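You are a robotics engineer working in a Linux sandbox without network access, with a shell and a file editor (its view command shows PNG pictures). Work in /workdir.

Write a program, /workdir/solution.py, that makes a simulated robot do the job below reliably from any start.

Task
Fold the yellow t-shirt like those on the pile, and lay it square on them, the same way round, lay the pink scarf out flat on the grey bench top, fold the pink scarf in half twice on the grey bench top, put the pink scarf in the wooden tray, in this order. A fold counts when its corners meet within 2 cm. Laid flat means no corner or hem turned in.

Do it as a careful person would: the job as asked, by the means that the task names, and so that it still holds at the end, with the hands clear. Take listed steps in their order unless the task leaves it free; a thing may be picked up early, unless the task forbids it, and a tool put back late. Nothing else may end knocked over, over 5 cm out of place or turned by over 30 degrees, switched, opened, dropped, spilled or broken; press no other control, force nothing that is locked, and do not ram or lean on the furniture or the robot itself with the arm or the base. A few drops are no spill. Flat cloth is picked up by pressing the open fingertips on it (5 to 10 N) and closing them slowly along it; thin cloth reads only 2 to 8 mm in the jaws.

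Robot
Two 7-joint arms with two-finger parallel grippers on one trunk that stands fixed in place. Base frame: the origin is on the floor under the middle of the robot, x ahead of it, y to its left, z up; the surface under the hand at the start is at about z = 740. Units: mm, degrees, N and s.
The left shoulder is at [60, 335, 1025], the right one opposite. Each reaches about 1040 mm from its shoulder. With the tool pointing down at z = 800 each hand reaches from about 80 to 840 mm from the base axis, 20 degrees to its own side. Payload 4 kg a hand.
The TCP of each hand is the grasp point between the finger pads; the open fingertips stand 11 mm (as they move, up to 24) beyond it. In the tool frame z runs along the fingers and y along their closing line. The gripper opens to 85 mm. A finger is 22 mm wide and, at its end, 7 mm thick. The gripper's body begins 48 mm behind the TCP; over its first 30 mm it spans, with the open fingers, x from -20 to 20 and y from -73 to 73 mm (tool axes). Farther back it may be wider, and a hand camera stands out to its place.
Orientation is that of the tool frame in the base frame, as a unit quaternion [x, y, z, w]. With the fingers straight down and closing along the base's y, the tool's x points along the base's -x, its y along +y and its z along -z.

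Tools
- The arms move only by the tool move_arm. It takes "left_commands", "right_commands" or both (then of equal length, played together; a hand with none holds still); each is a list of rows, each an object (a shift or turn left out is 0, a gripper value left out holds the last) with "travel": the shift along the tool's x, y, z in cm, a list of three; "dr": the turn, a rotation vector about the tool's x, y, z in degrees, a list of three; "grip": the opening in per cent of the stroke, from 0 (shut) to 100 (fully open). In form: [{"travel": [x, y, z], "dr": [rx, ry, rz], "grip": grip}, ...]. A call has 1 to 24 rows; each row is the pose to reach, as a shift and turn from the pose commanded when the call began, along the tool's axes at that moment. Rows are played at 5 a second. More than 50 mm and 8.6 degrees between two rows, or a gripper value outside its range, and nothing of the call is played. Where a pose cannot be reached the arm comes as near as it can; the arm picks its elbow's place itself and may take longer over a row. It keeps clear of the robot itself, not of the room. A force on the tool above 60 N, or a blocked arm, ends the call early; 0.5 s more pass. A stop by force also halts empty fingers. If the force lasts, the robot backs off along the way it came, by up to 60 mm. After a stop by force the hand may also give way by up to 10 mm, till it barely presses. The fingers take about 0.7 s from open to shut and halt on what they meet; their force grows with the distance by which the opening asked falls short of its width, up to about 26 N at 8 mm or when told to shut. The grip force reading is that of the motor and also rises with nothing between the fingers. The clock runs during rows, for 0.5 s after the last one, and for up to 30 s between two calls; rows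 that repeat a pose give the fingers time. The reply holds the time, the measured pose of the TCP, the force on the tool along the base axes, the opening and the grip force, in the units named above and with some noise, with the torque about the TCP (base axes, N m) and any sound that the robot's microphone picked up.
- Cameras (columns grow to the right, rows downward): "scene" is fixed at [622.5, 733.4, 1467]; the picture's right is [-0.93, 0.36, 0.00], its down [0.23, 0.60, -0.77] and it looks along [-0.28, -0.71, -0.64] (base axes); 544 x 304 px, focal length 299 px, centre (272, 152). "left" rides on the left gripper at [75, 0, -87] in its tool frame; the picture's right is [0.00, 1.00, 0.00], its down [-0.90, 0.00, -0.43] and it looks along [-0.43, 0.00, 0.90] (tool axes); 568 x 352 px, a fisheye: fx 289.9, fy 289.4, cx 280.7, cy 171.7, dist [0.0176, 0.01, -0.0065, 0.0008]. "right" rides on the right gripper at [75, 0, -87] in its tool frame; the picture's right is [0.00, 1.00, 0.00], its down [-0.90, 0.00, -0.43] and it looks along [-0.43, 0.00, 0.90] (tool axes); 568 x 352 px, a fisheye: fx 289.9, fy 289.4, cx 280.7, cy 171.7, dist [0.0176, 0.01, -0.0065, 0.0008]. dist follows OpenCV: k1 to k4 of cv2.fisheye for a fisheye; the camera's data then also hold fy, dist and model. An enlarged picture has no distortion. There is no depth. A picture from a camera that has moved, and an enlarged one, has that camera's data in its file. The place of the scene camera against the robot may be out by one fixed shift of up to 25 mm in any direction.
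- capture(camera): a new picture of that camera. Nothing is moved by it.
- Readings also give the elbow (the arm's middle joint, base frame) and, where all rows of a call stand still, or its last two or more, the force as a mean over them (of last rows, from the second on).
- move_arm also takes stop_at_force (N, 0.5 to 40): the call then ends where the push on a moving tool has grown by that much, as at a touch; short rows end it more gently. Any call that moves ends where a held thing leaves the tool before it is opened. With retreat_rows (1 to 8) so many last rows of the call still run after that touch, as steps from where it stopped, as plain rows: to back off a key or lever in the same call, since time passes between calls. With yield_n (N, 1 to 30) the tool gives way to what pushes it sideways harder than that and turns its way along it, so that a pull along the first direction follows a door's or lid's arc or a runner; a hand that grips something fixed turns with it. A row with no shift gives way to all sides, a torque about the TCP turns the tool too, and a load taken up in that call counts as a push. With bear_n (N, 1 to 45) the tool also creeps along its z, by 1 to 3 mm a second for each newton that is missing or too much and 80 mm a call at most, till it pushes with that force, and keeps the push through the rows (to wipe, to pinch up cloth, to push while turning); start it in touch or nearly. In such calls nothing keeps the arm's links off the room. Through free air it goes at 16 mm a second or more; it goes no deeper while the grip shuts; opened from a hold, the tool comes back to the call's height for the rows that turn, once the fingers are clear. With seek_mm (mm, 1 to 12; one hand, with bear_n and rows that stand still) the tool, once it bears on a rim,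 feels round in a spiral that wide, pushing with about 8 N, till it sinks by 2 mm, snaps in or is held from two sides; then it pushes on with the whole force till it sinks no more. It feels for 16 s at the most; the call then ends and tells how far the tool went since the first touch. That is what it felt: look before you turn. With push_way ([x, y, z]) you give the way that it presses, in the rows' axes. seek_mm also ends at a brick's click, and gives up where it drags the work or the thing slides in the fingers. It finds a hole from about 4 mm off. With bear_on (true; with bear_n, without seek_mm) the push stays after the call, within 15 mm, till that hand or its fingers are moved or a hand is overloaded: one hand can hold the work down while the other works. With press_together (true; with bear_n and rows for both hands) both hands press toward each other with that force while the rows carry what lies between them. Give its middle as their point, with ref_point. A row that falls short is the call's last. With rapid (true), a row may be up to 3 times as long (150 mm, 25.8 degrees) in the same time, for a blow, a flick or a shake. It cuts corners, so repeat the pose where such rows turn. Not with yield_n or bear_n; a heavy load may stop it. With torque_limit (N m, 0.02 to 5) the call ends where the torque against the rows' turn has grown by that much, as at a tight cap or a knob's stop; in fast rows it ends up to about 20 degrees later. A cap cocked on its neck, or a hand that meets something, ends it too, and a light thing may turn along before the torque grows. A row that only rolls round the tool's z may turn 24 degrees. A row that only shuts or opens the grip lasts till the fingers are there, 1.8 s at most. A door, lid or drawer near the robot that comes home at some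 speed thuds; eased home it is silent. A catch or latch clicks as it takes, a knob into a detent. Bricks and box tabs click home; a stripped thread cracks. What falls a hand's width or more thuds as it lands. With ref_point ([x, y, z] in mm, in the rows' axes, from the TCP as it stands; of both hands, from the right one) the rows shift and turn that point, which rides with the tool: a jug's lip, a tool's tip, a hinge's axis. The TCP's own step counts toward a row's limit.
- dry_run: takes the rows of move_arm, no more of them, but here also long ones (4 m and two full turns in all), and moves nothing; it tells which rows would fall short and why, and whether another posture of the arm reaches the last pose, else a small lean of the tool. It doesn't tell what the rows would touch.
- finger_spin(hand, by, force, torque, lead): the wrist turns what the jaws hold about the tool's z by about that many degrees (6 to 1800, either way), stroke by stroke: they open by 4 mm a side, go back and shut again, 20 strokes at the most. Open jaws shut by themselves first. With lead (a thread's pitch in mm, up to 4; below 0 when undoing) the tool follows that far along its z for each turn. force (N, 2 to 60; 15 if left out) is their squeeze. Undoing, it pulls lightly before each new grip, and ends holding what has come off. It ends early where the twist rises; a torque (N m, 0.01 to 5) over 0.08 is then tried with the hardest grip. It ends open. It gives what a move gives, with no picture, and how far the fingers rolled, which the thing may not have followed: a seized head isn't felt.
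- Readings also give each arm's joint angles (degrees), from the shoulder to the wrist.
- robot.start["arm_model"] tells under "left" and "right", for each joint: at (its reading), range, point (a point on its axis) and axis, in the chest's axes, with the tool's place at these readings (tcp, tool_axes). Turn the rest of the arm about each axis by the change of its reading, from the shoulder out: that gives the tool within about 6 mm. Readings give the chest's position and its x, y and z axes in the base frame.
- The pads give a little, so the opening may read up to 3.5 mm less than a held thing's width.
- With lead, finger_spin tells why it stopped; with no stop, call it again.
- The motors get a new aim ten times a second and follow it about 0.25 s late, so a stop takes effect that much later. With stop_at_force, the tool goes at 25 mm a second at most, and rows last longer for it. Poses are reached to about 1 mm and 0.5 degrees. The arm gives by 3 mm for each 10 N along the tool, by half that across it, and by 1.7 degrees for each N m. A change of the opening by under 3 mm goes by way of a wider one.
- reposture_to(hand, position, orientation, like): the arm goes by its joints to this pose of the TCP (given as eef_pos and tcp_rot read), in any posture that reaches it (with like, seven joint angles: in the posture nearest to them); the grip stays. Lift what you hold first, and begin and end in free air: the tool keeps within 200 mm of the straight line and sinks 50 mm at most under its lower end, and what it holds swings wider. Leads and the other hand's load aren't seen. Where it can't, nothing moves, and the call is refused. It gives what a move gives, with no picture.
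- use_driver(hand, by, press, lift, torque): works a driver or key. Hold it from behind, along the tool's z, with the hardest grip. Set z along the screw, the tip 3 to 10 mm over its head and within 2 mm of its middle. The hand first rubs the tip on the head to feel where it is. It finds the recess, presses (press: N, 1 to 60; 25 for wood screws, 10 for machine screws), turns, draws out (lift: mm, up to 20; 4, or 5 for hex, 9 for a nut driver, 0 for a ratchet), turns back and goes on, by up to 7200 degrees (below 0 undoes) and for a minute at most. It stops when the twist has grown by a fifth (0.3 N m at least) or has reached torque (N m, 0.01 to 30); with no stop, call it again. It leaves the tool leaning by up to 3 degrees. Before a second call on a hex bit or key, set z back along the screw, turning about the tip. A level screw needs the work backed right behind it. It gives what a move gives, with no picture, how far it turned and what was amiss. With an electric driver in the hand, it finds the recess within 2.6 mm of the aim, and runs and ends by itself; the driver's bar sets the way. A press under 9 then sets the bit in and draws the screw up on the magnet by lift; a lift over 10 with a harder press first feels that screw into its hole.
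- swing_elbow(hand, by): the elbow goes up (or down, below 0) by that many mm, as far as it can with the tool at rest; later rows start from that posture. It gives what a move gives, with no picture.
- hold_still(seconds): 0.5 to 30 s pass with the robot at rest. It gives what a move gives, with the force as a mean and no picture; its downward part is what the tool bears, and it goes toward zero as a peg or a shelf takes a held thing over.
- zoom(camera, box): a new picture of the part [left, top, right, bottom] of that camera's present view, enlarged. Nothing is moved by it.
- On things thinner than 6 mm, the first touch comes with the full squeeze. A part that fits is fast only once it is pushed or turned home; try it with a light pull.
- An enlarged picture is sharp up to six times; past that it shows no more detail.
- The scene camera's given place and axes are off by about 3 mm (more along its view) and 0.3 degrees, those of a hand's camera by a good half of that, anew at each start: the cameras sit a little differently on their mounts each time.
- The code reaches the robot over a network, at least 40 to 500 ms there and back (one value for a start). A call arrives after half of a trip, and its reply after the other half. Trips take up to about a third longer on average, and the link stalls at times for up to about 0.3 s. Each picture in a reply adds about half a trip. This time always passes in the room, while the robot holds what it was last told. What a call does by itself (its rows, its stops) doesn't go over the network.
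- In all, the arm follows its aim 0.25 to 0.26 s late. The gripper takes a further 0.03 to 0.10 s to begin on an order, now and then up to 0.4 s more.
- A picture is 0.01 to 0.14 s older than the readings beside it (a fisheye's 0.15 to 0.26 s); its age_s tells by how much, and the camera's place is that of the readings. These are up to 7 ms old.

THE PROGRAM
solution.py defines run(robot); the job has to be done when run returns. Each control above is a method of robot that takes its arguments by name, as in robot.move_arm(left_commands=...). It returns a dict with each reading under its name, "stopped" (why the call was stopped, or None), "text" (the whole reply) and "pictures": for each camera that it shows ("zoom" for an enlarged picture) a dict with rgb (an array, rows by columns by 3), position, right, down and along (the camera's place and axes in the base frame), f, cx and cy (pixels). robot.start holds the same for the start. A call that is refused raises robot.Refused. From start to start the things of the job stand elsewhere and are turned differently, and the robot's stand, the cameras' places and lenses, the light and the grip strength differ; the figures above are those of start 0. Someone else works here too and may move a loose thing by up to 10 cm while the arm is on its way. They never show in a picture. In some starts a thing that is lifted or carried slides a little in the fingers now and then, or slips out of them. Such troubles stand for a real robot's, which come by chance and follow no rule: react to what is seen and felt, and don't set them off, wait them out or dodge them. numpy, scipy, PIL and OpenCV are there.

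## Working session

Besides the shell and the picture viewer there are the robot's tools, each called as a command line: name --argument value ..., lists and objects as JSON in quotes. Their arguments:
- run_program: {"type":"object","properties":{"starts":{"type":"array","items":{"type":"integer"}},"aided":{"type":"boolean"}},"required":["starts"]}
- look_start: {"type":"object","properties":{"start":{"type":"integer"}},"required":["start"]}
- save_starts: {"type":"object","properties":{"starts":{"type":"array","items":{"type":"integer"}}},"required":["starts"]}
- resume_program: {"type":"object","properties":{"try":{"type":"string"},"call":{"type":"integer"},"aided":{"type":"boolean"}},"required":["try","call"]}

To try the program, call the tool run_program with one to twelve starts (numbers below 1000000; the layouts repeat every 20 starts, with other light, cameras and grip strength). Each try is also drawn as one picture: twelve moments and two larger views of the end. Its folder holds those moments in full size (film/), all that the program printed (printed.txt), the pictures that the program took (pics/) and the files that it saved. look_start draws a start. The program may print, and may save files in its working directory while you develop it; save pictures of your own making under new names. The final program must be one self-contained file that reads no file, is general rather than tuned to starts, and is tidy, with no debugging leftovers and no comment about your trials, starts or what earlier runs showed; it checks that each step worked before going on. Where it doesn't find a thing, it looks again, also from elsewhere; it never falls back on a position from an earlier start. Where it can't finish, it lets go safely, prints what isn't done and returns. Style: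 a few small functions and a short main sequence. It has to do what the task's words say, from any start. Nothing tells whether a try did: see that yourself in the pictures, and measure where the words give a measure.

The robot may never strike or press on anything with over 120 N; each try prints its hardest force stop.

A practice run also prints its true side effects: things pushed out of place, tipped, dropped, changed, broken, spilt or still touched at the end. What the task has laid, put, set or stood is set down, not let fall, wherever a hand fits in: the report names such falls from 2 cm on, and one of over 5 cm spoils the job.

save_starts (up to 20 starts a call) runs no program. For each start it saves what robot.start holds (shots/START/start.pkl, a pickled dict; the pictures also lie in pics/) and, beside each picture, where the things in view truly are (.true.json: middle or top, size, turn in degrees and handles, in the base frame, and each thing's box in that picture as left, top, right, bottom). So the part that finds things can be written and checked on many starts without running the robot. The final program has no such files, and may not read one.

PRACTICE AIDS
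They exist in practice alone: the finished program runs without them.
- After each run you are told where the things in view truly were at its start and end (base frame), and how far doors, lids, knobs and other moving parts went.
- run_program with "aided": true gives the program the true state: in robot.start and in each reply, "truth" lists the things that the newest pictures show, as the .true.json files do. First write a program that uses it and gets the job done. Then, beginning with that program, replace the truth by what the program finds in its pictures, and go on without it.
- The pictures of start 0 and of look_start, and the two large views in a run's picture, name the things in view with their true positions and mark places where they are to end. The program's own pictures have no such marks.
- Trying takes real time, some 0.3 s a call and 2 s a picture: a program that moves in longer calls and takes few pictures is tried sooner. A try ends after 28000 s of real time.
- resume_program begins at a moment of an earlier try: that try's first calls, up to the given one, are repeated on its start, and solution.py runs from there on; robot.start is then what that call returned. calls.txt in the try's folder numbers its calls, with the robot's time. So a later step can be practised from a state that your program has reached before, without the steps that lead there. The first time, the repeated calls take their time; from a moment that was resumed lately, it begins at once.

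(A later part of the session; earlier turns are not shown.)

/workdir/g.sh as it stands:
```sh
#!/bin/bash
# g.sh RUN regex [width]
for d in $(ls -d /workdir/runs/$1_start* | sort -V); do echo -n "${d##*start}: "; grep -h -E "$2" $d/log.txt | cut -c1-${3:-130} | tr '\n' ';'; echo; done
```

```bash
cd /workdir/src; cat h.py dev.py lib.py
```

```text
# ---------------------------------------------------------------- handling cloth

FAST = 110.0
BITE = 45.0
SLOW = False


def other(hand):
    return HANDS[hand == "left"]


def look(arms, xy, height=540, hand=None, z=BENCH + 3, alone=False):
    """Looks down on a place with one hand's camera; the other hand moves out of the picture."""
    hand = hand or HANDS[int(xy[1] < 0)]
    goal = {hand: arms.at(hand, (max(xy[0] - 60, 400), xy[1]), BENCH + height, 0, (15, 0), 85)}
    if not alone:
        idle = other(hand)
        goal[idle] = arms.at(idle, (450, SIDE[idle] * np.clip(SIDE[idle] * xy[1] + 420, 120, 480)), 1040, 0, 0, 85)
    arms.move({h: arms.at(h, z=max(arms.pose[h][2], BENCH + 130)) for h in goal}, goal, goal, step=FAST)
    return TopView(arms.robot.zoom(camera=hand, box=[130, 0, 430, 260])["pictures"]["zoom"], xy[1], z)


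def jaws(arms, hand, xy, closing, yaw_near=None, lean=0, gap=BITE):
    """The pose with the open fingers over a place, closing along the given bearing."""
    yaw_near = SIDE[hand] * 15 if yaw_near is None else yaw_near
    pose = arms.at(hand, xy, BENCH, yaw_near + wrap(closing - 90 - yaw_near, 180), lean, gap)
    level = heading(pose[3]) * np.sign(heading(pose[3]) @ (xy - SHOULDER[hand][:2]))
    for _ in range(35):
        if norm(within_reach(hand, pose) - pose) > 0:
            pose[4:6] += level
    return within_reach(hand, pose)


def jaws_at_corner(arms, hand, corner, depth=20):
    return jaws(arms, hand, corner.xy - depth * heading(corner.out), corner.out)


def press(arms, poses, floor, force):
    """Lowers the fingertips till they bear on what lies there with about that force."""
    arms.move(*({h: lowest_at(p, floor + z) for h, p in poses.items()} for z in (20, 10, 5, 2, 2 - force / 2)))
    for _ in range(4):
        lacking = {h: force - arms.last[h + "_force"][2] for h in poses}
        if max(map(abs, lacking.values())) < 3:
            break
        arms.move({h: arms.at(h, z=arms.pose[h][2] - lacking[h] / 2.2) for h in poses})
    log(arms, 'press', poses)


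def holds(arms, hand):
    return arms.pose[hand][6] == 0 and arms.last[hand + "_width"] > 0.8


def shut(arms, hands):
    """Shuts the jaws; two hands come together by the length of cloth that they gather from between them."""
    between = vec(heading(facing(arms) + 90), 0)
    gather = {h: SIDE[h] * between[:2] * abs(attitude(arms.pose[h]).apply([0, 0.4 * arms.pose[h][6], 0]) @ between) for h in hands}
    if SLOW: return arms.move({h: arms.at(h, gap=0) for h in hands})
    arms.move(*({h: arms.at(h, arms.pose[h][:2] - (len(hands) - 1) * min(part, 1) * gather[h], arms.pose[h][2] + part + min(part, 1) * 13 * (arms.pose[h][6] / 85) ** 3, gap=0) for h in hands} for part in (0.3, 0.6, 0.9, 1.2, 1.5, 1.8, 2.1)))


def slide(arms, hand, pose, to, turn=0):
    """Presses the fingertips on the cloth and draws it along the bench."""
    arms.move({hand: lowest_at(pose, BENCH + 110)}, step=FAST)
    press(arms, {hand: pose}, BENCH, 5)
    arms.move({hand: lowest_at(within_reach(hand, arms.at(hand, to, yaw=pose[3] + turn, lean=0)), BENCH - 1)}, step=25)
    log(arms, 'slid', [hand])
    arms.move({hand: arms.at(hand, z=BENCH + 90)})


def jaws_at_hem(arms, hand, outline, corner, way, along=38, face=0, inside=18):
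    """The pose for pinching the hem a little way from a corner, anticlockwise (way 1) or clockwise (-1)."""
    i = (np.argmin(norm(outline - corner, axis=1)) + way * along // 3) % len(outline)
    hem = chords(outline, 8, 8)[i]
    return jaws(arms, hand, outline[i] + inside * left_of(hem), bearing(hem), face)


def pinch(arms, poses, inside, floor=BENCH, above=110):
    """Pinches the cloth up; a hand that comes up empty tries again nearer to a point inside. Tells whether all hold."""
    empty = dict(poses)
    arms.move({h: lowest_at(p, floor + above) for h, p in poses.items()}, step=FAST)
    arms.raise_elbows()
    for _ in range(3):
        arms.move({h: lowest_at(empty[h], floor + 45) if h in empty else arms.at(h, z=floor + 12) for h in poses})
        press(arms, empty, floor, 7)
        shut(arms, empty)
        log(arms, 'shut', empty)
        up = {h: arms.at(h, z=floor + 60) for h in poses}
        arms.move(up, step=25) or arms.move(up, step=25)
        log(arms, 'lift', poses)
        empty = {h: vec(p[:2] + 7 * unit(inside - p[:2]), p[2:]) for h, p in {**poses, **empty}.items() if not holds(arms, h)}
        if not empty:
            return True
        print('RETRY', list(empty))
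    return False


def release(arms, hands=HANDS, gap=55):
    arms.move({h: arms.at(h, gap=gap) for h in hands}, {h: arms.at(h, z=arms.pose[h][2] + 60, gap=gap) for h in hands})
    log(arms, 'released', hands)


def unpinch(arms, inside):
    """Lets go by spreading the fingertips on the cloth, which draws the pinched ridges flat."""
    press(arms, dict(arms.pose), BENCH, 4)
    closing = {h: heading(arms.pose[h][3] + 90) for h in HANDS}
    out = {h: closing[h] * np.sign(closing[h] @ (arms.pose[h][:2] - inside)) for h in HANDS}
    arms.move(*({h: arms.at(h, arms.pose[h][:2] + out[h] * gap / 2, arms.pose[h][2] - 2.5 * (gap / 48) ** 3, gap=gap) for h in HANDS} for gap in (8, 16, 24, 32, 40, 48)))
    log(arms, 'spread')
    release(arms, gap=48)


def natural(xy):
    """The bearing that two hands side by side face most easily at a place."""
    return np.mean([bearing(xy - SHOULDER[h][:2]) for h in HANDS])


def span(arms):
    return norm((arms.pose["left"] - arms.pose["right"])[:2])


def facing(arms):
    return wrap(bearing(arms.pose["left"] - arms.pose["right"]) - 90)


def middle(arms):
    return (arms.pose["left"] + arms.pose["right"])[:2] / 2


def abreast(arms, origin, face, ahead, height, width=None, lean=0, gap=None):
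    """Both hands side by side, facing along a bearing, so far ahead of a point and so high above the bench."""
    half, turn = (width or span(arms)) / 2 * heading(face + 90), wrap(face - facing(arms))
    return {h: arms.at(h, origin + ahead * heading(face) + SIDE[h] * half, BENCH + height, arms.pose[h][3] + turn, lean, gap) for h in HANDS}


def stretch(arms, most):
    """Draws the hands apart till the cloth between them is taut, and gives a width that is just short of that."""
    arms.move(abreast(arms, middle(arms), facing(arms), 0, arms.pose["left"][2] - BENCH, most), step=8, stop_at_force=1.5)
    log(arms, 'taut %d' % span(arms))
    return span(arms)


def survey(robot, colour):
    seen = [o for c in ('left','right') if (o := TopView(robot.start['pictures'][c], 0, 765, 900).outline(colour)) is not None]
    return max(seen, key=lambda o: cv2.contourArea(np.float32(o)))


import pickle, os, json, glob, builtins, time
T0 = time.time()
START = int(os.getcwd().split('start')[1].split('_')[0]) if 'start' in os.getcwd() else 0
def print(*a, **k):
    with open('log.txt','a') as f: builtins.print(*a, file=f)
def log(A, n, hands=HANDS, joints=False):
    L = A.last
    M = {h: A.measured(h, A.pose[h][3]) for h in hands}
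    print('%-9s %.0f/%.1f'%(n, time.time()-T0, L['clock']), *[f"| {h[0]} {np.round(M[h][:6]).astype(int).tolist()} e{norm((M[h]-A.pose[h])[:3]):.0f} " + (f"q{np.round(L[h+'_joint angles']).astype(int).tolist()} ez{L[h+'_elbow'][2]:.0f}" if joints else f"F{np.round(L[h+'_force']).astype(int).tolist()} w{L[h+'_width']} el{A.elbow_inward(h):.0f} q{L[h+'_joint angles'][6]:.0f}") for h in hands])
TRUTH = {}
class Spy:
    def __init__(s, r): s.r = r; s.start = r.start; s.Refused = r.Refused; s.n = 0
    def __getattr__(s, name):
        def call(**k):
            r = getattr(s.r, name)(**k); s.n += 1
            if name in ('move_arm','swing_elbow'):
                extra=[l[:170] for l in r['text'].split('\n') if not l.startswith(('left_','right_','clock','chest','stops so')) and 'joints allow' not in l and 'as much as was asked' not in l and l.strip()]
                if extra: print('   !', s.n, *extra)
            elif name in ('zoom','capture'):
                print('   pic', s.n, name, k.get('camera'))
                for t in r.get('truth',[]):
                    d = {k: t.get(k) for k in ('own_corners','neck','lies_open','top_z') if k in t}
                    if d and TRUTH.get(t['name']) != d: print('   truth', t['name'][:4], str(d).replace('.0,',',').replace('.0]',']').replace("'",''))
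                    TRUTH[t['name']] = d
            return r
        return call

def side(A, p, half=45):
    if 'scene' not in A.robot.start.setdefault('pictures',{}): A.robot.start['pictures']['scene'] = A.robot.capture(camera='scene')['pictures']['scene']
    u,v = project(A.robot.start['pictures']['scene'], p); u=np.clip(u,half*1.6,543-half*1.6); v=np.clip(v,half,303-half)
    A.robot.zoom(camera='scene', box=[int(u-half*1.6),int(v-half),int(u+half*1.6),int(v+half)])
def own(): return np.array(TRUTH['pink scarf']['own_corners'], float)


def let_go(A, face, gap=30):
    A.move(*({h: A.at(h, A.pose[h][:2] - back*heading(face), A.pose[h][2]+up, gap=gap) for h in HANDS} for back,up in ((8,3),(15,6),(20,12),(30,40),(30,80))))
def shortening(gap): return 13 * (max(gap - 14, 0) / 71) ** 2.15
def scoop(A, hand, edge, face, depth, yaw):
    u = heading(face); gap = depth+16
    p = jaws(A, hand, edge+(depth-gap/2)*u, face, yaw, 3*u, gap)
    A.move({hand: lowest_at(p, BENCH+90)}, step=FAST); A.raise_elbows()
    press(A, {hand: p}, BENCH, 5); p = A.pose[hand]
    A.move(*({hand: A.at(hand, p[:2]+(gap-max(g,6))/2*u, p[2]+shortening(gap)-shortening(g)+.2*i, gap=max(g,0))} for i,g in enumerate(np.arange(gap-7,-20,-7)))); log(A,'scooped',[hand])
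    A.move({hand: A.at(hand, z=BENCH+60)}, step=25); log(A,'lift',[hand])
    return holds(A, hand)
def spread(A, hands, gap):
    A.move(*({h: A.at(h, z=A.pose[h][2]-shortening(g), gap=g) for h in hands} for g in np.linspace(0,gap,int(gap/9)+1)[1:]))
def gather(A, J, force):
    A.move({h: lowest_at(J[h], BENCH+110) for h in J}, step=FAST); A.raise_elbows()
    for n in range(3):
        press(A, J, BENCH, force); shut(A, J); log(A,'shut',J)
        if max(A.last[h+'_width'] for h in J) > 8: A.move(*[{h: A.at(h) for h in J}]*4); log(A,'wait',J)
        if max(A.last[h+'_width'] for h in J) < 9.5 or n == 2: break
        print('JAM'); spread(A, J, max(p[6] for p in J.values()))
        J = {h: vec(p[:6], p[6]-7) for h,p in J.items()}

def firm_shut(A, hand, rate=9):
    p = A.pose[hand]
    A.move(*({hand: A.at(hand, z=p[2]+shortening(p[6])-shortening(g), gap=max(g,0))} for g in np.arange(p[6]-rate,-3*rate,-rate)))
def midline(o, near, ins):
    m, a, size = rectangle(o, near); along, across = (o-m) @ heading(a), (o-m) @ heading(a+90); band = across[abs(along) < 20]; X = {}
    for hand, c in zip(HANDS, (band.max()-ins[0], band.min()+ins[1])):
        lane = along[abs(across - c + SIDE[hand]*15) < 15]; X[hand] = placed([(np.median(lane[lane>0]) + np.median(lane[lane<0]))/2, c], m, a)
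    return X, m, a
def rep(n, f, o=None):
    q = own(); d = placed(q[:,:2]-q[:,:2].mean(0), 0, -f); i = ORDER or [0,1,2,3]
    print('>>', n, '' if o is None else np.round(rectangle(o,f)[2]), str(np.round(d[i]).astype(int).tolist()).replace(' ',''), 'z', (q[i,2]-740).astype(int), 'max %d'%max(norm(a-b) for a in d for b in d))
ORDER = []
def lay(A, P, f, w, h):
    L = 30*heading(f)
    A.move(abreast(A, middle(A), facing(A), 0, 40, w), abreast(A, middle(A), facing(A), 0, 170, w), abreast(A, P, f, 135, 170, w), step=30); log(A,'hang'); A.raise_elbows()
    side(A, vec(middle(A),840)); rep('hung', f)
    A.move(*(abreast(A, P, f, x, z, w, L*t) for x,z,t in ((130,146,0),(65,118,.2),(0,76,.6),(-50,35,1),(-85,12,1))), step=30); log(A,'laid')
    let_go(A, f)
    o = look(A, P, h).outline('pink'); rep('fold', f, o)
    return o
def fold2(A, o, F, s, P, kind):
    drag, gap, end = [(22,70,0),(22,70,3.5),(30,80,0)][kind]
    X, m, a = midline(o, F, (18,27)[::s]); free, crease = HANDS[::s]; u = -s*heading(a+90)
    def peek(n): A.robot.zoom(camera=free, box=[130,110,430,350]); rep(n, a)
    J = {h: jaws(A, h, X[h]+(h==free)*drag*u, a, a+90*SIDE[h], gap=85 if h == crease else gap) for h in HANDS}
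    wait = J[free].copy(); wait[:2] = X[free]
    A.move({crease: lowest_at(J[crease], BENCH+110), free: lowest_at(wait, BENCH+110)}, step=FAST); A.raise_elbows()
    A.move({crease: lowest_at(J[crease], BENCH+55), free: lowest_at(wait, BENCH+65)})
    press(A, {crease: J[crease]}, BENCH, 7); shut(A, [crease]); log(A,'shut')
    A.move({crease: A.at(crease, z=BENCH+24)}, {crease: A.at(crease, X[crease]+drag*u, BENCH+25)}, {crease: A.at(crease, X[crease]+drag*u, BENCH+5)}, {free: lowest_at(J[free], BENCH+35)}, {free: lowest_at(J[free], BENCH+3)}, step=15); peek('arch')
    if kind == 2: press(A, {free: J[free]}, BENCH, 8)
    A.move(*({free: A.at(free, z=A.pose[free][2]+min(t,1)*shortening(gap), gap=end)} for t in (.3,.6,.9,1,1,1,1))); log(A,'shut'); peek('shut')
    return lay(A, P, 0, span(A)-2, 300)
def square(A, o, a, s, floor=BENCH, gap=85):
    m, a, size = rectangle(o, a); u = heading(a+45*s); C = o[np.argmin(o@u)]; R = norm(o-C,axis=1).max(); u = unit(m-C); print('radius', R)
    p = jaws(A, 'left', C+(R-4)*u, bearing(u)+90, -20, gap=gap)
    A.move({'left': lowest_at(p, floor+70)}, step=FAST); A.raise_elbows(); press(A, {'left': p}, floor, 4); p = A.pose['left']
    A.move(*({'left': A.at('left', z=p[2]+shortening(gap)-shortening(g), gap=g)} for g in np.linspace(gap,28,9)[1:]))
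    A.robot.zoom(camera='left', box=[130,110,430,350]); rep('squeezed', a)
    A.move({'left': A.at('left', gap=40)}, {'left': A.at('left', z=floor+70, gap=40)})
    o = look(A, m, 300, 'left', floor+3, alone=True).outline('pink'); rep('squared', a, o)
    return o
def carry(A, o, s, tray, off):
    P, f, _ = tray; m, a, size = rectangle(o); u = heading(f+90); L = lambda x,z: {'left': A.at('left', P+x*u-s*off*heading(f), BENCH+z, f, 0)}
    slide(A, 'left', jaws(A,'left',m,a+45,a-45,gap=85), P-250*u, f-90-a)
    o = look(A, P-250*u, 300, 'left', alone=True).outline('pink'); m, a, size = rectangle(o, f-90); rep('slid', a, o)
    if not pinch(A, {'left': jaws(A,'left',placed([15-size[0]/2,-s*off],m,a),a,a+90,-2*u)}, m, above=70): return
    A.move(L(-135,85), L(-60,80), step=25); side(A, vec(P-100*u,770)); rep('raised', a)
    A.move(L(0,55), L(50,32), L(76,17), step=25); log(A,'laid')
    A.move(*({'left': A.at('left', A.pose['left'][:2] + back*u, A.pose['left'][2]+up, gap=22)} for back,up in ((4,3),(8,8),(12,20),(20,40),(20,90))))
    o = look(A, P, 300, z=750).outline('pink'); rep('intray', a, o); print('off', np.round(placed(rectangle(o)[0]-P,0,-f)), time.ctime())
```

```bash
cd /workdir/src; cat e21.py; echo ------; cat e8.py; echo -----; cat e9.py
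```

```text
def run(robot):
    robot = Spy(robot); A = Arms(robot); k = START % 12; print(time.ctime())
    along = 33; print('variant', k%3, k%2)
    pile, scarf = (survey(robot, c) for c in ('teal','pink'))
    y0 = float(np.clip(0, pile[:,1].max()+230, scarf[:,1].min()-320)); P = vec(540,y0); s = 1 if y0 < 0 else -1; F = natural(P)-20*s
    V = look(A, (520,scarf.mean(0)[1]), 480, z=768); tray = rectangle(V.outline('brown')); print('tray', tray)
    o = look(A, scarf.mean(0), 400).outline('pink')
    ends = lambda o: {h: max(corners(o), key=lambda c: SIDE[h]*c.xy[1]-.5*c.xy[0]) for h in HANDS}
    c = ends(o)['right']; h = 'right' if norm(c.xy-SHOULDER['right'][:2]) < 720 else 'left'
    p = c.xy - 46*heading(c.out); to = (p[0]+15, min(p[1]-230, 110))
    if h == 'right': A.move({'left': A.at('left', (520, p[1]+250), 1000, lean=0)}, step=FAST)
    slide(A, h, jaws(A, h, p, c.out+90, -SIDE[h]*70, gap=45), to, -15)
    o = look(A, (600, to[1]+130), 400).outline('pink')
    J = {h: jaws_at_hem(A, h, o, c.xy, SIDE[h], along) for h,c in ends(o).items()}; d = 1
    for it in range(4):
        if not pinch(A, J, o.mean(0)): return
        A.move(abreast(A, P, F, 60*d, 350, span(A))); A.raise_elbows()
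        w = stretch(A, 300)-3
        A.move(*(abreast(A, P, F, x*d, z, w) for x,z in [(210,335),(195,290),(0,100),(-120,45),(-150,30),(-148,20)])); log(A,'laid')
        unpinch(A, P)
        o = look(A, P, 460).outline('pink'); sc, org, ang = fit(SCARF, o); ang = F+wrap(ang-F, 90)
        K = placed(SCARF, org, ang); T = cKDTree(o); seen = np.round(T.query(K)[0]).astype(int).tolist()
        bad = np.array([T.query(np.linspace(K[i],K[(i+1)%4],5))[0].mean() for i in range(4)]); i = np.argmin(bad - .5*np.roll(bad,2))
        print('fit', it, round(sc,2), 'seen', seen, 'true', [round(norm(own()[:,:2]-p,axis=1).min()) for p in K], int(TRUTH['pink scarf']['top_z']), TRUTH['pink scarf']['lies_open'], 'edge', i)
        if sc < .4: return
        if sc > .88 and max(seen) <= 11: break
        face = ang+90*i; d = 1 if abs(wrap(face-F-45*s)) < 90 else -1; face = wrap(face+90-90*d)
        C = [min(corners(o), key=lambda c: norm(c.xy-K[j%4])).xy for j in (i,i+1)][::d]
        J = {h: jaws_at_hem(A, h, o, c, d*SIDE[h], along, face) for h,c in zip(HANDS, C)}
    else: return
    f = ang+90*s; K = placed(SCARF, org, f)
    ORDER[:] = [np.argmin(norm(own()[:,:2]-p,axis=1)) for p in K[[3,0,1,2]]][::s]
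    X, m, a = midline(o, f, (18,18))
    if not pinch(A, {h: jaws(A, h, X[h], a, a-90*s) for h in HANDS}, m): return
    o = lay(A, P+[15,40*s], F+90*s, stretch(A, span(A)+20), 400)
    o = fold2(A, o, F, s, vec(520, min(tray[0][1]-300, 60)), k%3)
    if rectangle(o)[2].max() > 205: return
    A.move({'right': A.at('right', (450,o.mean(0)[1]-330))}, step=FAST)
    o = square(A, o, 0, s)
    carry(A, o, s, tray, 25*(k%2))
------


def survey(robot, colour):
    seen = [o for c in ('left','right') if (o := TopView(robot.start['pictures'][c], 0, 765, 900).outline(colour)) is not None]
    return max(seen, key=lambda o: cv2.contourArea(np.float32(o)))

def run(robot):
    robot = Spy(robot); A = Arms(robot); k = START % 12; print(time.ctime())
    heap, pile, scarf = (survey(robot, c) for c in ('yellow','teal','pink'))
    y0 = float(np.clip(0, pile[:,1].max()+210, scarf[:,1].min()-260)); print('y0', y0)
    V = look(A, (500, heap.mean(0)[1]), 500, z=781); pile = rectangle(V.outline('teal')); print('pile', pile)
    o = look(A, heap.mean(0), 400).outline('yellow')
    t = np.array(TRUTH['yellow t-shirt']['own_corners'][2][:2]); c = min(corners(o), key=lambda c: norm(c.xy-t)); print('tip', c.bend, norm(c.xy-t), [round(c.bend) for c in corners(o)])
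    pinch(A, {'right': jaws_at_corner(A, 'right', c, 15)}, above=170)
    R = lambda x,y,z: {'right': A.at('right',(x,y0+y),z,0,0)}
    A.move({'right':A.at('right',z=1000), 'left':A.at('left',(450,y0+480),1100)}, R(560,100,1260)); log(A,'up')
    A.move(R(560,-100,980), R(600,-300,820)); log(A,'strip')
    o = look(A, (570,y0+100), 380, 'left', alone=True).outline('yellow')
    c = max(corners(o), key=lambda c: norm(c.xy-A.pose['right'][:2])); print(c, norm(c.xy-A.pose['right'][:2]))
    if k >= 6:
        t = np.array(TRUTH['yellow t-shirt']['own_corners'][3][:2]); c = min(corners(o), key=lambda c: norm(c.xy-t)); print('cuff', c, norm(c.xy-t))
    pinch(A, {'left': jaws_at_corner(A, 'left', c, 15)})
    g = abreast(A, vec(0,y0), 0, 520, 430, span(A)-20)
    for h in HANDS: g[h][3] = 0
    A.move({h:A.at(h,z=900) for h in HANDS}, g); log(A,'up')
    w = stretch(A, 540)
    A.move(*(abreast(A, vec(0,y0), 0, x, z, w) for x,z in ((370,400),(370,340),(600,110),(790,45),(820,6)))); log(A,'laid')
    release(A)
    for it in range(3):
        V = look(A, (540,y0)); o = V.outline('yellow'); sc, org, ang = fit(SHIRT, o); print('fit', sc, org, ang)
        if sc > 0.8 and abs(ang) < 30: break
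        if it == 2: return
        K = placed(SHIRT[[0,-1,3,-4]], org, ang); C = [min(corners(o), key=lambda c: norm(c.xy-p)) for p in K]; d = [norm(c.xy-p) for c,p in zip(C,K)]; print(np.round(d))
        i,j,_ = min(((0,1,0),(0,2,25),(1,3,25)), key=lambda q: max(d[q[0]],d[q[1]])+q[2])
        two = sorted((C[i],C[j]), key=lambda c:-c.xy[1])
        if j == 1 and C[0].xy[1]-C[1].xy[1] > -60: two = C[:2]
        if norm(two[0].xy-two[1].xy) < 220: return
        pinch(A, {h: jaws_at_corner(A, h, c) for h,c in zip(HANDS,two)})
        A.move({h:A.at(h,z=900) for h in HANDS}, abreast(A, vec(0,y0), 0, 560, 470, span(A)-15)); log(A,'up')
        w = stretch(A, 400)
        A.move(*(abreast(A, vec(0,y0), 0, x, z, w) for x,z in (((820,460),(800,400),(540,120),(340,40),(315,4)) if j==1 else ((380,460),(390,400),(650,120),(800,45),(830,6))))); log(A,'laid')
        release(A)
    # side folds
    s = 1 if y0 < 0 else -1
    near, far = placed([[15,92*s],[400,92*s]], org, ang)
    hn = HANDS[int(s<0)]; hf = other(hn)
    pinch(A, {hn: jaws(A,hn,near,ang+90), hf: jaws(A,hf,far,ang+90)})
    w = span(A)+3; f = 65*s; O = vec(490,y0); L = [0,35][k%2]; ln = -L*heading(f)
    A.move({h:A.at(h,z=860) for h in HANDS}, abreast(A,O,f,100,335,w)); log(A,'hang'); robot.capture(camera='scene')
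    end = {h: lowest_at(vec(p[:6],30), BENCH+4) for h,p in abreast(A,O,f,70,0,w,ln).items()}
    for p in end.values(): p[6]=0
    A.move(abreast(A,O,f,-70,165,w), abreast(A,O,f,-145,130,w), abreast(A,O,f,-85,148,w,ln/2), abreast(A,O,f,0,90,w,ln), abreast(A,O,f,50,35,w,ln), end, step=30); log(A,'folded')
    release(A, gap=55 if L==0 else 30)
    o = look(A, (500,y0)).outline('yellow'); m, a, size = rectangle(o, -25*s); print('strip', m, a, size)
    if not (150 < size[1] < 260): return
    along, across = (o-m) @ heading(a), (o-m) @ heading(a+90); crease = size[0]/2-225; band = across[abs(along-crease) < 20]
    lean = 25*heading(a-90)
    pinch(A, {'left': jaws(A,'left',placed([crease,band.max()-12],m,a),a,a-90,lean), 'right': jaws(A,'right',placed([crease,band.min()+16],m,a),a,a-90)}, BENCH+2)
    def both(*a, **kw):
        g = abreast(A, *a, **kw); g['left'][4:6] = 25*heading(a[1]-90); return g
    P, f, _ = pile
    A.move(both(middle(A),facing(A),0,120), both(middle(A),facing(A),0,270)); log(A,'hang'); robot.capture(camera='scene')
    A.move(both(P,f,130,270)); log(A,'over',joints=True); robot.capture(camera='scene')
    A.move(both(P,f,125,228), both(P,f,70,215), both(P,f,-60,85), {h: lowest_at(within_reach(h,p),788) for h,p in both(P,f,-93,55).items()}, step=30); log(A,'on pile'); log(A,'on pile',joints=True)
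    release(A)
    o = look(A, P, 420, z=795).outline('yellow'); print('packet', rectangle(o), 'pile', pile); print(time.ctime())
-----


def run(robot):
    robot = Spy(robot); A = Arms(robot); k = 0; print(time.ctime())
    y0 = A.pose['right'][1] if A.pose['right'][2]>1200 else A.pose['left'][1]
    pile = (vec(366,-618),11.5,0)
    V = TopView(robot.start['pictures']['zoom'],y0); o = V.outline('yellow'); sc, org, ang = fit(SHIRT, o); print('fit', sc, org, ang)
    # side folds
    s = 1 if y0 < 0 else -1
    near, far = placed([[15,92*s],[400,92*s]], org, ang)
    hn = HANDS[int(s<0)]; hf = other(hn)
    pinch(A, {hn: jaws(A,hn,near,ang+90), hf: jaws(A,hf,far,ang+90)})
    w = span(A)+3; f = 65*s; O = vec(490,y0); L = [0,35][k%2]; ln = -L*heading(f)
    A.move({h:A.at(h,z=860) for h in HANDS}, abreast(A,O,f,100,335,w)); log(A,'hang')
    end = {h: lowest_at(vec(p[:6],30), BENCH+4) for h,p in abreast(A,O,f,70,0,w,ln).items()}
    for p in end.values(): p[6]=0
    A.move(abreast(A,O,f,-70,165,w), abreast(A,O,f,-185,130,w), abreast(A,O,f,-105,148,w,ln/2), abreast(A,O,f,-5,95,w,ln), abreast(A,O,f,50,35,w,ln), end, step=30); log(A,'folded')
    release(A, gap=55 if L==0 else 30)
    o = look(A, (500,y0)).outline('yellow'); m, a, size = rectangle(o, -25*s); print('strip', m, a, size)
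    if not (150 < size[1] < 260): return
    along, across = (o-m) @ heading(a), (o-m) @ heading(a+90); crease = size[0]/2-225; band = across[abs(along-crease) < 20]
    lean = 25*heading(a-90)
    pinch(A, {'left': jaws(A,'left',placed([crease,band.max()-27],m,a),a,a-90,lean), 'right': jaws(A,'right',placed([crease,band.min()+16],m,a),a,a-90)}, BENCH+2)
    def both(*a, **kw):
        g = abreast(A, *a, **kw); g['left'][4:6] = 25*heading(a[1]-90); return g
    P, f, _ = pile
    A.move(both(middle(A),facing(A),0,120), both(middle(A),facing(A),0,270)); log(A,'hang')
    A.move(both(P,f,130,270)); log(A,'over',joints=True); robot.capture(camera='scene')
    A.move(both(P,f,125,228), both(P,f,70,215), both(P,f,-60,85), {h: lowest_at(within_reach(h,p),788) for h,p in both(P,f,-93,55).items()}, step=30); log(A,'on pile'); log(A,'on pile',joints=True)
    release(A)
    o = look(A, P, 420, z=795).outline('yellow'); print('packet', rectangle(o), 'pile', pile); print(time.ctime())
```

```bash
cd /workdir; cat src/view.py src/close.py src/pics.py src/tools.py; cat /tmp/t1.py; cat src/fake.py; nproc; ls runs | head -100 | tr '\n' ' '; ls runs/010_start2 runs/010_start2/pics; cat shots/0/pics/*scene*.true.json | head -c 2500
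```

```text
"""view.py RUN starts idx x0 x1 half res [shape]: idx-th zoom pictures (comma lists), as top views"""
exec(open('/workdir/src/tools.py').read())
run,starts,idx=sys.argv[1:4]; x0,x1,half,res=map(float,sys.argv[4:8]); shape=sys.argv[8] if len(sys.argv)>8 else ''
D=sorted(glob.glob(f'/workdir/runs/{run}_start*'),key=lambda d:int(d.split('start')[1])) if starts=='all' else [f'/workdir/runs/{run}_start{s}' for s in starts.split(',')]
ims=[];L=[]
for d in D:
    P=zooms(d)
    for i in (range(len(P)) if idx=='all' else map(int,idx.split(','))):
        if i>=len(P): ims.append(np.zeros((int((x1-x0)/res),int(2*half/res),3),np.uint8)); L.append(''); continue
        c=load(P[i]); y=c['position'][1]; lab=d.split('start')[1]+':'+os.path.basename(P[i])[:3]; lines=[];pts=[]
        if shape:
            o=TopView(c,y).outline('yellow' if shape=='SHIRT' else 'pink')
            if o is not None:
                S=globals()[shape]; sc,org,a=fit(S,o); lines=[placed(S,org,a)]; pts=[k.xy for k in corners(o)]; lab+=' %.2f'%sc
        ims.append(ortho(c,x0,x1,y-half,y+half,z=float(os.environ.get('Z',743)),res=res,lines=lines,pts=pts)); L.append(lab)
w=ims[0].shape[1]; cols=int(os.environ.get('COLS',1600//w))
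mont(ims,'/workdir/v/m.png',cols,w,L)
"""close.py RUN starts idx cols [colour]: hand zooms cropped to the cloth"""
exec(open('/workdir/src/tools.py').read())
run,starts,idx,cols=sys.argv[1:5]; col=(sys.argv+['pink'])[5]; ims=[];L=[]; W=1560//int(cols)
for d in dirs(run,starts):
    P=zooms(d)
    for i in (range(len(P)) if idx=='all' else map(int,idx.split(','))):
        im=np.zeros((W,W,3),np.uint8); lab=''
        if -len(P)<=i<len(P):
            c=load(P[i]); o=TopView(c,c['position'][1]).outline(col); lab=d.split('start')[1]+':'+os.path.basename(P[i])[:3]
            if o is not None:
                m=(o.max(0)+o.min(0))/2; h=np.ptp(o,axis=0).max()/2+25
                im=cv2.resize(ortho(c,m[0]-h,m[0]+h,m[1]-h,m[1]+h,z=float(os.environ.get('Z',744)),res=2*h/W),(W,W))
        ims.append(im); L.append(lab)
mont(ims,'/workdir/v/m.png',int(cols),W,L)
exec(open('/workdir/src/tools.py').read())
P=[p for r in sys.argv[1].split(',') for p in sorted(glob.glob(f'/workdir/runs/{r}*/pics/*zoom.png'))[int(sys.argv[2]):]]; c=int(sys.argv[3]); w=1560//c
mont([cv2.resize(cv2.imread(p),(w,int(w*.72))) for p in P],'/workdir/v/m.png',c,w,[p.split('/')[3][:3]+':'+os.path.basename(p)[:3] for p in P])
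import sys,json,glob,os,pickle,time
sys.path.insert(0,'/workdir/src')
exec(open('/workdir/src/m.py').read()+open('/workdir/src/v.py').read())
from mont import mont
def load(p):
    c={k:(np.array(v) if isinstance(v,list) else v) for k,v in json.load(open(p[:-4]+'.json')).items()}
    c['rgb']=cv2.imread(p)[...,::-1].copy(); return c
def ortho(c,x0,x1,y0,y1,z=743,res=1.0,grid=True,lines=(),pts=()):
    """far side up, robot's left at left"""
    X,Y=np.mgrid[x1:x0:-res,y1:y0:-res]; uv=project(c,np.stack([X,Y,X*0+z],-1)).astype(np.float32)
    im=cv2.remap(c['rgb'],uv[...,0],uv[...,1],cv2.INTER_CUBIC)[...,::-1].copy()
    px=lambda p:np.int32(np.round(np.stack([(y1-np.asarray(p)[...,1])/res,(x1-np.asarray(p)[...,0])/res],-1)))
    if grid:
        for x in range(int(np.ceil(x0/100))*100,int(x1),100):
            cv2.putText(im,str(x),(0,int((x1-x)/res)+4),0,.35,(0,0,255))
            for y in range(int(np.ceil(y0/100))*100,int(y1),100):
                cv2.circle(im,tuple(px((x,y)).tolist()),1,(0,0,255),-1); cv2.putText(im,str(y),(int((y1-y)/res)-12,im.shape[0]-3),0,.35,(0,0,255))
    C=[(255,0,0),(0,255,0),(0,0,255),(255,0,255),(255,255,0)]
    for i,l in enumerate(lines):
        if l is not None: cv2.polylines(im,[px(l)],True,C[i%5],1)
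    for i,p in enumerate(pts): cv2.circle(im,tuple(px(np.asarray(p)[:2]).tolist()),4,C[i%5],1)
    return im
def zooms(d, scene=False):
    s=np.array(json.load(open(d+'/pics/000_scene.json'))['position']) if os.path.exists(d+'/pics/000_scene.json') else np.array([622,733,1467])
    return [p for p in sorted(glob.glob(d+'/pics/*zoom.png')) if (norm(json.load(open(p[:-4]+'.json'))['position']-s)<100)==scene]
def dirs(run,starts):
    return sorted(glob.glob(f'/workdir/runs/{run}_start*'),key=lambda d:int(d.split('start')[1])) if starts=='all' else [f'/workdir/runs/{run}_start{s}' for s in starts.split(',')]
exec(open('/workdir/src/tools.py').read())
from fake import Fake
os.chdir('/tmp/start2'); os.system('rm -f log.txt')
st=pickle.load(open('/workdir/shots/0/start.pkl','rb'))['pictures']['right']
R='/workdir/runs/'
pics=[load(sorted(glob.glob(R+'017_start0/pics/034*zoom.png'))[0])]
exec(open("/workdir/solution.py").read().replace("if rectangle(o)[2].max() > 205: return",""))
TRUTH['pink scarf']=dict(own_corners=[[676.0, 250.0, 741.0], [706.0, 364.0, 741.0], [545.0, 371.0, 741.0], [535.0, 169.0, 741.0]],top_z=0,lies_open=1)
run(Fake(0,pics))
"""kinematic stand-in: checks row limits and code paths; pictures come from a list"""
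import numpy as np, pickle, sys, os
from scipy.spatial.transform import Rotation as Rot
class Fake:
    class Refused(Exception): pass
    def __init__(s, start, pics):
        s.start = pickle.load(open(f'/workdir/shots/{start}/start.pkl','rb')); s.st = {k:v for k,v in s.start.items() if k!='pictures'}; s.pics = list(pics); s.st['text']=''; s.st['stopped']=None
    def move_arm(s, left_commands=None, right_commands=None, rapid=False, **k):
        for h,c in (('left',left_commands),('right',right_commands)):
            if not c: continue
            assert len(c)<=24
            R=Rot.from_quat(s.st[h+'_tcp_rot']); p=np.array(s.st[h+'_eef_pos']); t0=np.zeros(3); r0=Rot.identity()
            for row in c:
                t=np.array(row['travel'])*10; r=Rot.from_rotvec(row['dr'],degrees=True)
                assert np.linalg.norm(t-t0)<=(150 if rapid else 50) and np.degrees((r0.inv()*r).magnitude())<=(25.8 if rapid else 8.6),(h,t-t0)
                t0,r0=t,r
            s.st[h+'_eef_pos']=(p+R.apply(t)).tolist(); s.st[h+'_tcp_rot']=(R*r).as_quat().tolist(); s.st[h+'_width']=max(3.,row['grip']*.85); s.st[h+'_force']=[0,0,7]; n=len(c)
        s.st['clock']+=n*.2+.7
        return dict(s.st)
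    def zoom(s, camera, box): return {'pictures':{'zoom':s.pics.pop(0) if len(s.pics)>1 else s.pics[0]}}
    def capture(s, camera): return {'pictures':{camera:s.start['pictures'][camera]}}
    def swing_elbow(s, hand, by): return dict(s.st)
    def hold_still(s, seconds): return dict(s.st)
2
002_start0 003_start0 003_start1 003_start3 003_start4 004_start0 004_start1 004_start10 004_start11 004_start2 004_start3 004_start4 004_start5 004_start6 004_start7 004_start8 004_start9 005_start0 006_start4 007_start5 008_start0 008_start1 008_start10 008_start11 008_start12 008_start13 008_start3 008_start4 008_start5 008_start6 008_start7 008_start9 009_start0 009_start1 009_start3 009_start4 009_start5 009_start6 010_start0 010_start1 010_start10 010_start11 010_start2 010_start3 010_start4 010_start5 010_start6 010_start7 010_start8 010_start9 011_start11 012_start11 013_start0 013_start1 013_start10 013_start11 013_start2 013_start3 013_start4 013_start5 013_start6 013_start7 013_start8 013_start9 014_start0 014_start1 014_start10 014_start11 014_start12 014_start2 014_start3 014_start4 014_start5 014_start6 014_start7 014_start9 015_start0 015_start1 015_start10 015_start11 015_start2 015_start3 015_start4 015_start5 015_start6 015_start7 015_start8 015_start9 016_start0 016_start1 016_start10 016_start11 016_start16 016_start2 016_start3 016_start5 016_start6 016_start7 016_start8 016_start9 runs/010_start2:
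calls.txt
film
film.png
log.txt
pics
printed.txt
solution.py

runs/010_start2/pics:
000_left.json
000_left.png
000_right.json
000_right.png
000_scene.json
000_scene.png
003_zoom.json
003_zoom.png
005_zoom.json
005_zoom.png
015_zoom.json
015_zoom.png
027_zoom.json
027_zoom.png
040_zoom.json
040_zoom.png
053_zoom.json
053_zoom.png
{"time_s": 0.0, "things": [{"name": "yellow t-shirt", "centre": [621.0, -576.0, 774.0], "corners": [[533.0, -504.0, 744.0], [607.0, -682.0, 743.0], [715.0, -609.0, 755.0], [610.0, -476.0, 752.0]], "top_z": 858.0, "own_corners": [[559.0, -574.0, 742.0], [615.0, -575.0, 741.0], [656.0, -672.0, 741.0], [567.0, -494.0, 741.0]], "lies_open": 0.2, "neck": [706.0, -592.0, 745.0], "box": [148, 82, 192, 117]}, {"name": "pink scarf", "centre": [643.0, 284.0, 757.0], "corners": [[544.0, 394.0, 754.0], [535.0, 169.0, 741.0], [734.0, 224.0, 762.0], [706.0, 363.0, 741.0]], "top_z": 798.0, "own_corners": [[676.0, 250.0, 741.0], [706.0, 363.0, 741.0], [545.0, 371.0, 741.0], [535.0, 169.0, 741.0]], "lies_open": 0.37, "box": [159, 223, 258, 304]}, {"name": "grey bench top", "top": [598.0, -160.0, 740.0], "size": [1230.0, 790.0], "yaw": 90.0}, {"name": "wooden tray", "top": [363.0, 240.0, 746.0], "size": [224.0, 224.0], "yaw": -90.0}, {"name": "wooden tray", "centre": [363.0, 240.0, 754.0], "size": [240.0, 240.0, 28.0], "yaw": -90.0, "tilt": 0, "foot_top_z": [740.0, 768.0], "box": [243, 182, 349, 271]}]}
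```

View /workdir/start0/pics/000_scene.png

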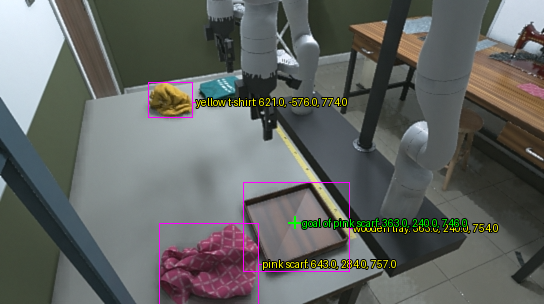

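```bash
cd /workdir; COLS=6 python3 src/view.py 010 0,1,2,3,4,5,6,7,8,9,10,11 3,4,5 200 950 330 2.55 SHIRT; cp v/m.png v/a.png; grep -h "truth" runs/012_start11/log.txt | cut -c1-250; ./g.sh 010 "^fit|^\[|^tip|y0" 60
```

```text
   truth yell {own_corners: [[313, -12, 743], [290, -52, 742], [609, -91, 741], [586, -224, 745]], neck: [675, -228, 742], lies_open: 0.48, top_z: 765.0}
   truth pink {own_corners: [[676, 250, 741], [706, 364, 741], [545, 371, 741], [535, 169, 741]], lies_open: 0.37, top_z: 798.0}
   truth yell {own_corners: [[482, -558, 816], [492, -622, 797], [474, -574, 865], [525, -634, 891]], neck: [531, -611, 820], lies_open: 0.1, top_z: 1030.0}
   truth yell {own_corners: [[445, -551, 792], [484, -634, 785], [414, -585, 790], [412, -655, 801]], neck: [471, -622, 793], lies_open: 0.26, top_z: 819.0}
0: y0 -108.9062289828992;tip 84.00476116574583 12.850278280450423 [84, 75, 60, 58, 56;fit 0.49691530546453433 [971.86963036   6.44173484] -146.383;[257.  50.   6.   8.];fit 0.39554303647059974 [791.95774945 125.3503037 ] -116.459;[ 96. 239.  34.  11.];fit 0.41581763182115433 [762.75415716 121.88690506] -110.393;
1: y0 -114.58834840541456;tip 81.35168698078877 9.963772132085946 [81, 76, 64, 59, 55,;fit 0.4913785023331061 [973.90493228  12.80500197] -146.2229;[256.  43.   9.   8.];fit 0.41160952925845445 [771.05654472 119.48520798] -112.598;[ 78. 254.  46.  10.];fit 0.4165036184513165 [757.10692199 129.37430879] -107.8165;
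2: y0 -222.66991005321267;tip 81.98282954742194 6.858665011196829 [82, 77, 63, 62, 53,;fit 0.5000630260631824 [ 526.20489043 -204.79288201] -0.9725;[17.  9. 50. 31.];fit 0.625237841646681 [ 282.21828668 -220.27225991] 2.068569;[26. 20. 88. 45.];fit 0.5978763556526988 [ 278.98795298 -221.89483571] 1.35335;
3: y0 -114.98639392383214;tip 82.63050715827058 11.691461338666224 [83, 77, 59, 58, 55;fit 0.5078518014734459 [958.55249772  20.44724495] -143.8235;[257.  32.  12.   5.];fit 0.47712297886355304 [778.43230723 106.18033019] -110.350;[ 30. 178.  47.   7.];fit 0.601878434127798 [709.82486331  99.54363413] -99.873499;
4: y0 -115.6310988842807;tip 84.69603951823865 12.637780999715496 [85, 75, 57, 57, 57;fit 0.5232386294377417 [955.92471593  23.82986226] -143.0819;[253.  32.   8.   6.];fit 0.33901082902322366 [812.83991971 120.12083644] -117.468;[112. 221.  45.   7.];fit 0.35956824212106425 [785.20920508 116.54217643] -112.098;
5: y0 -117.89736659610102;tip 82.53984893996551 14.700328896880784 [83, 77, 58, 57, 56;fit 0.5483291322494002 [950.27013591  19.67308848] -142.2186;[256.  32.   6.   9.];fit 0.39788853868199325 [779.54738221 106.65600221] -113.827;[ 83. 244.  40.   7.];fit 0.4869648305490919 [746.04880089 110.57994187] -107.4367;
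6: y0 -89.7090280069678;tip 82.49787258029716 12.752982258071084 [82, 78, 58, 57, 57;fit 0.5069967288545955 [970.28671491  37.41069928] -145.5337;[257.  42.   8.   3.];fit 0.475050841535451 [771.78662459 123.90590747] -113.21919;[ 59. 252.  34.   6.];fit 0.48460575398386285 [743.50373262 146.9186267 ] -106.122;
7: y0 -94.84622668299622;tip 82.61475722017508 10.00343707033253 [83, 78, 61, 59, 55,;fit 0.2504545244923914 [861.58611007 -23.06729166] 175.58342;[120.  20. 183. 184.];fit 0.2675926422033572 [299.20349984 -13.76641474] 0.9816678;[ 21. 120. 191. 189.];fit 0.2439469082140191 [ 563.68113325 -373.73952026] 92.9896;
8: y0 43.0;tip 83.06125347448818 10.91420787933306 [83, 78, 65, 62, 54,;fit 0.4891770617320088 [535.32088728  84.02942955] -3.831782;[15. 10. 72. 37.];fit 0.6793153811574931 [284.5442215   46.30324603] -0.192671;[15. 20. 77. 87.];fit 0.6575069475676408 [274.28402087  44.67694584] 0.1553361;
9: y0 -115.9148215578928;tip 84.47664394451544 10.063894568908243 [84, 77, 61, 58, 57;fit 0.2674447377762618 [594.20248897 -51.15230045] -8.638911;[  6.  71. 132.  58.];fit 0.45427592074117334 [ 283.86136506 -103.51847024] -5.977;[ 46.  33.  59. 224.];fit 0.44718861018890116 [ 285.49060661 -128.22766918] -1.562;
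10: y0 -114.8038838648618;tip 82.76285489512782 11.603936329683492 [83, 77, 62, 59, 55;fit 0.30330551486985097 [1031.0803727    37.29729818] -156.7;[255. 151.  11.  12.];
11: y0 -120.72503734275872;tip 83.0242101323729 11.112010410998735 [83, 76, 58, 57, 57,;fit 0.5726892480389744 [ 532.6920123  -117.12709372] 0.06956;[ 4.  8. 18. 18.];fit 0.6743118937581297 [ 284.00821777 -124.6728122 ] 1.74701;[20. 23. 59. 75.];fit 0.6640551327147605 [ 278.19445415 -121.12054051] -1.7030;
```

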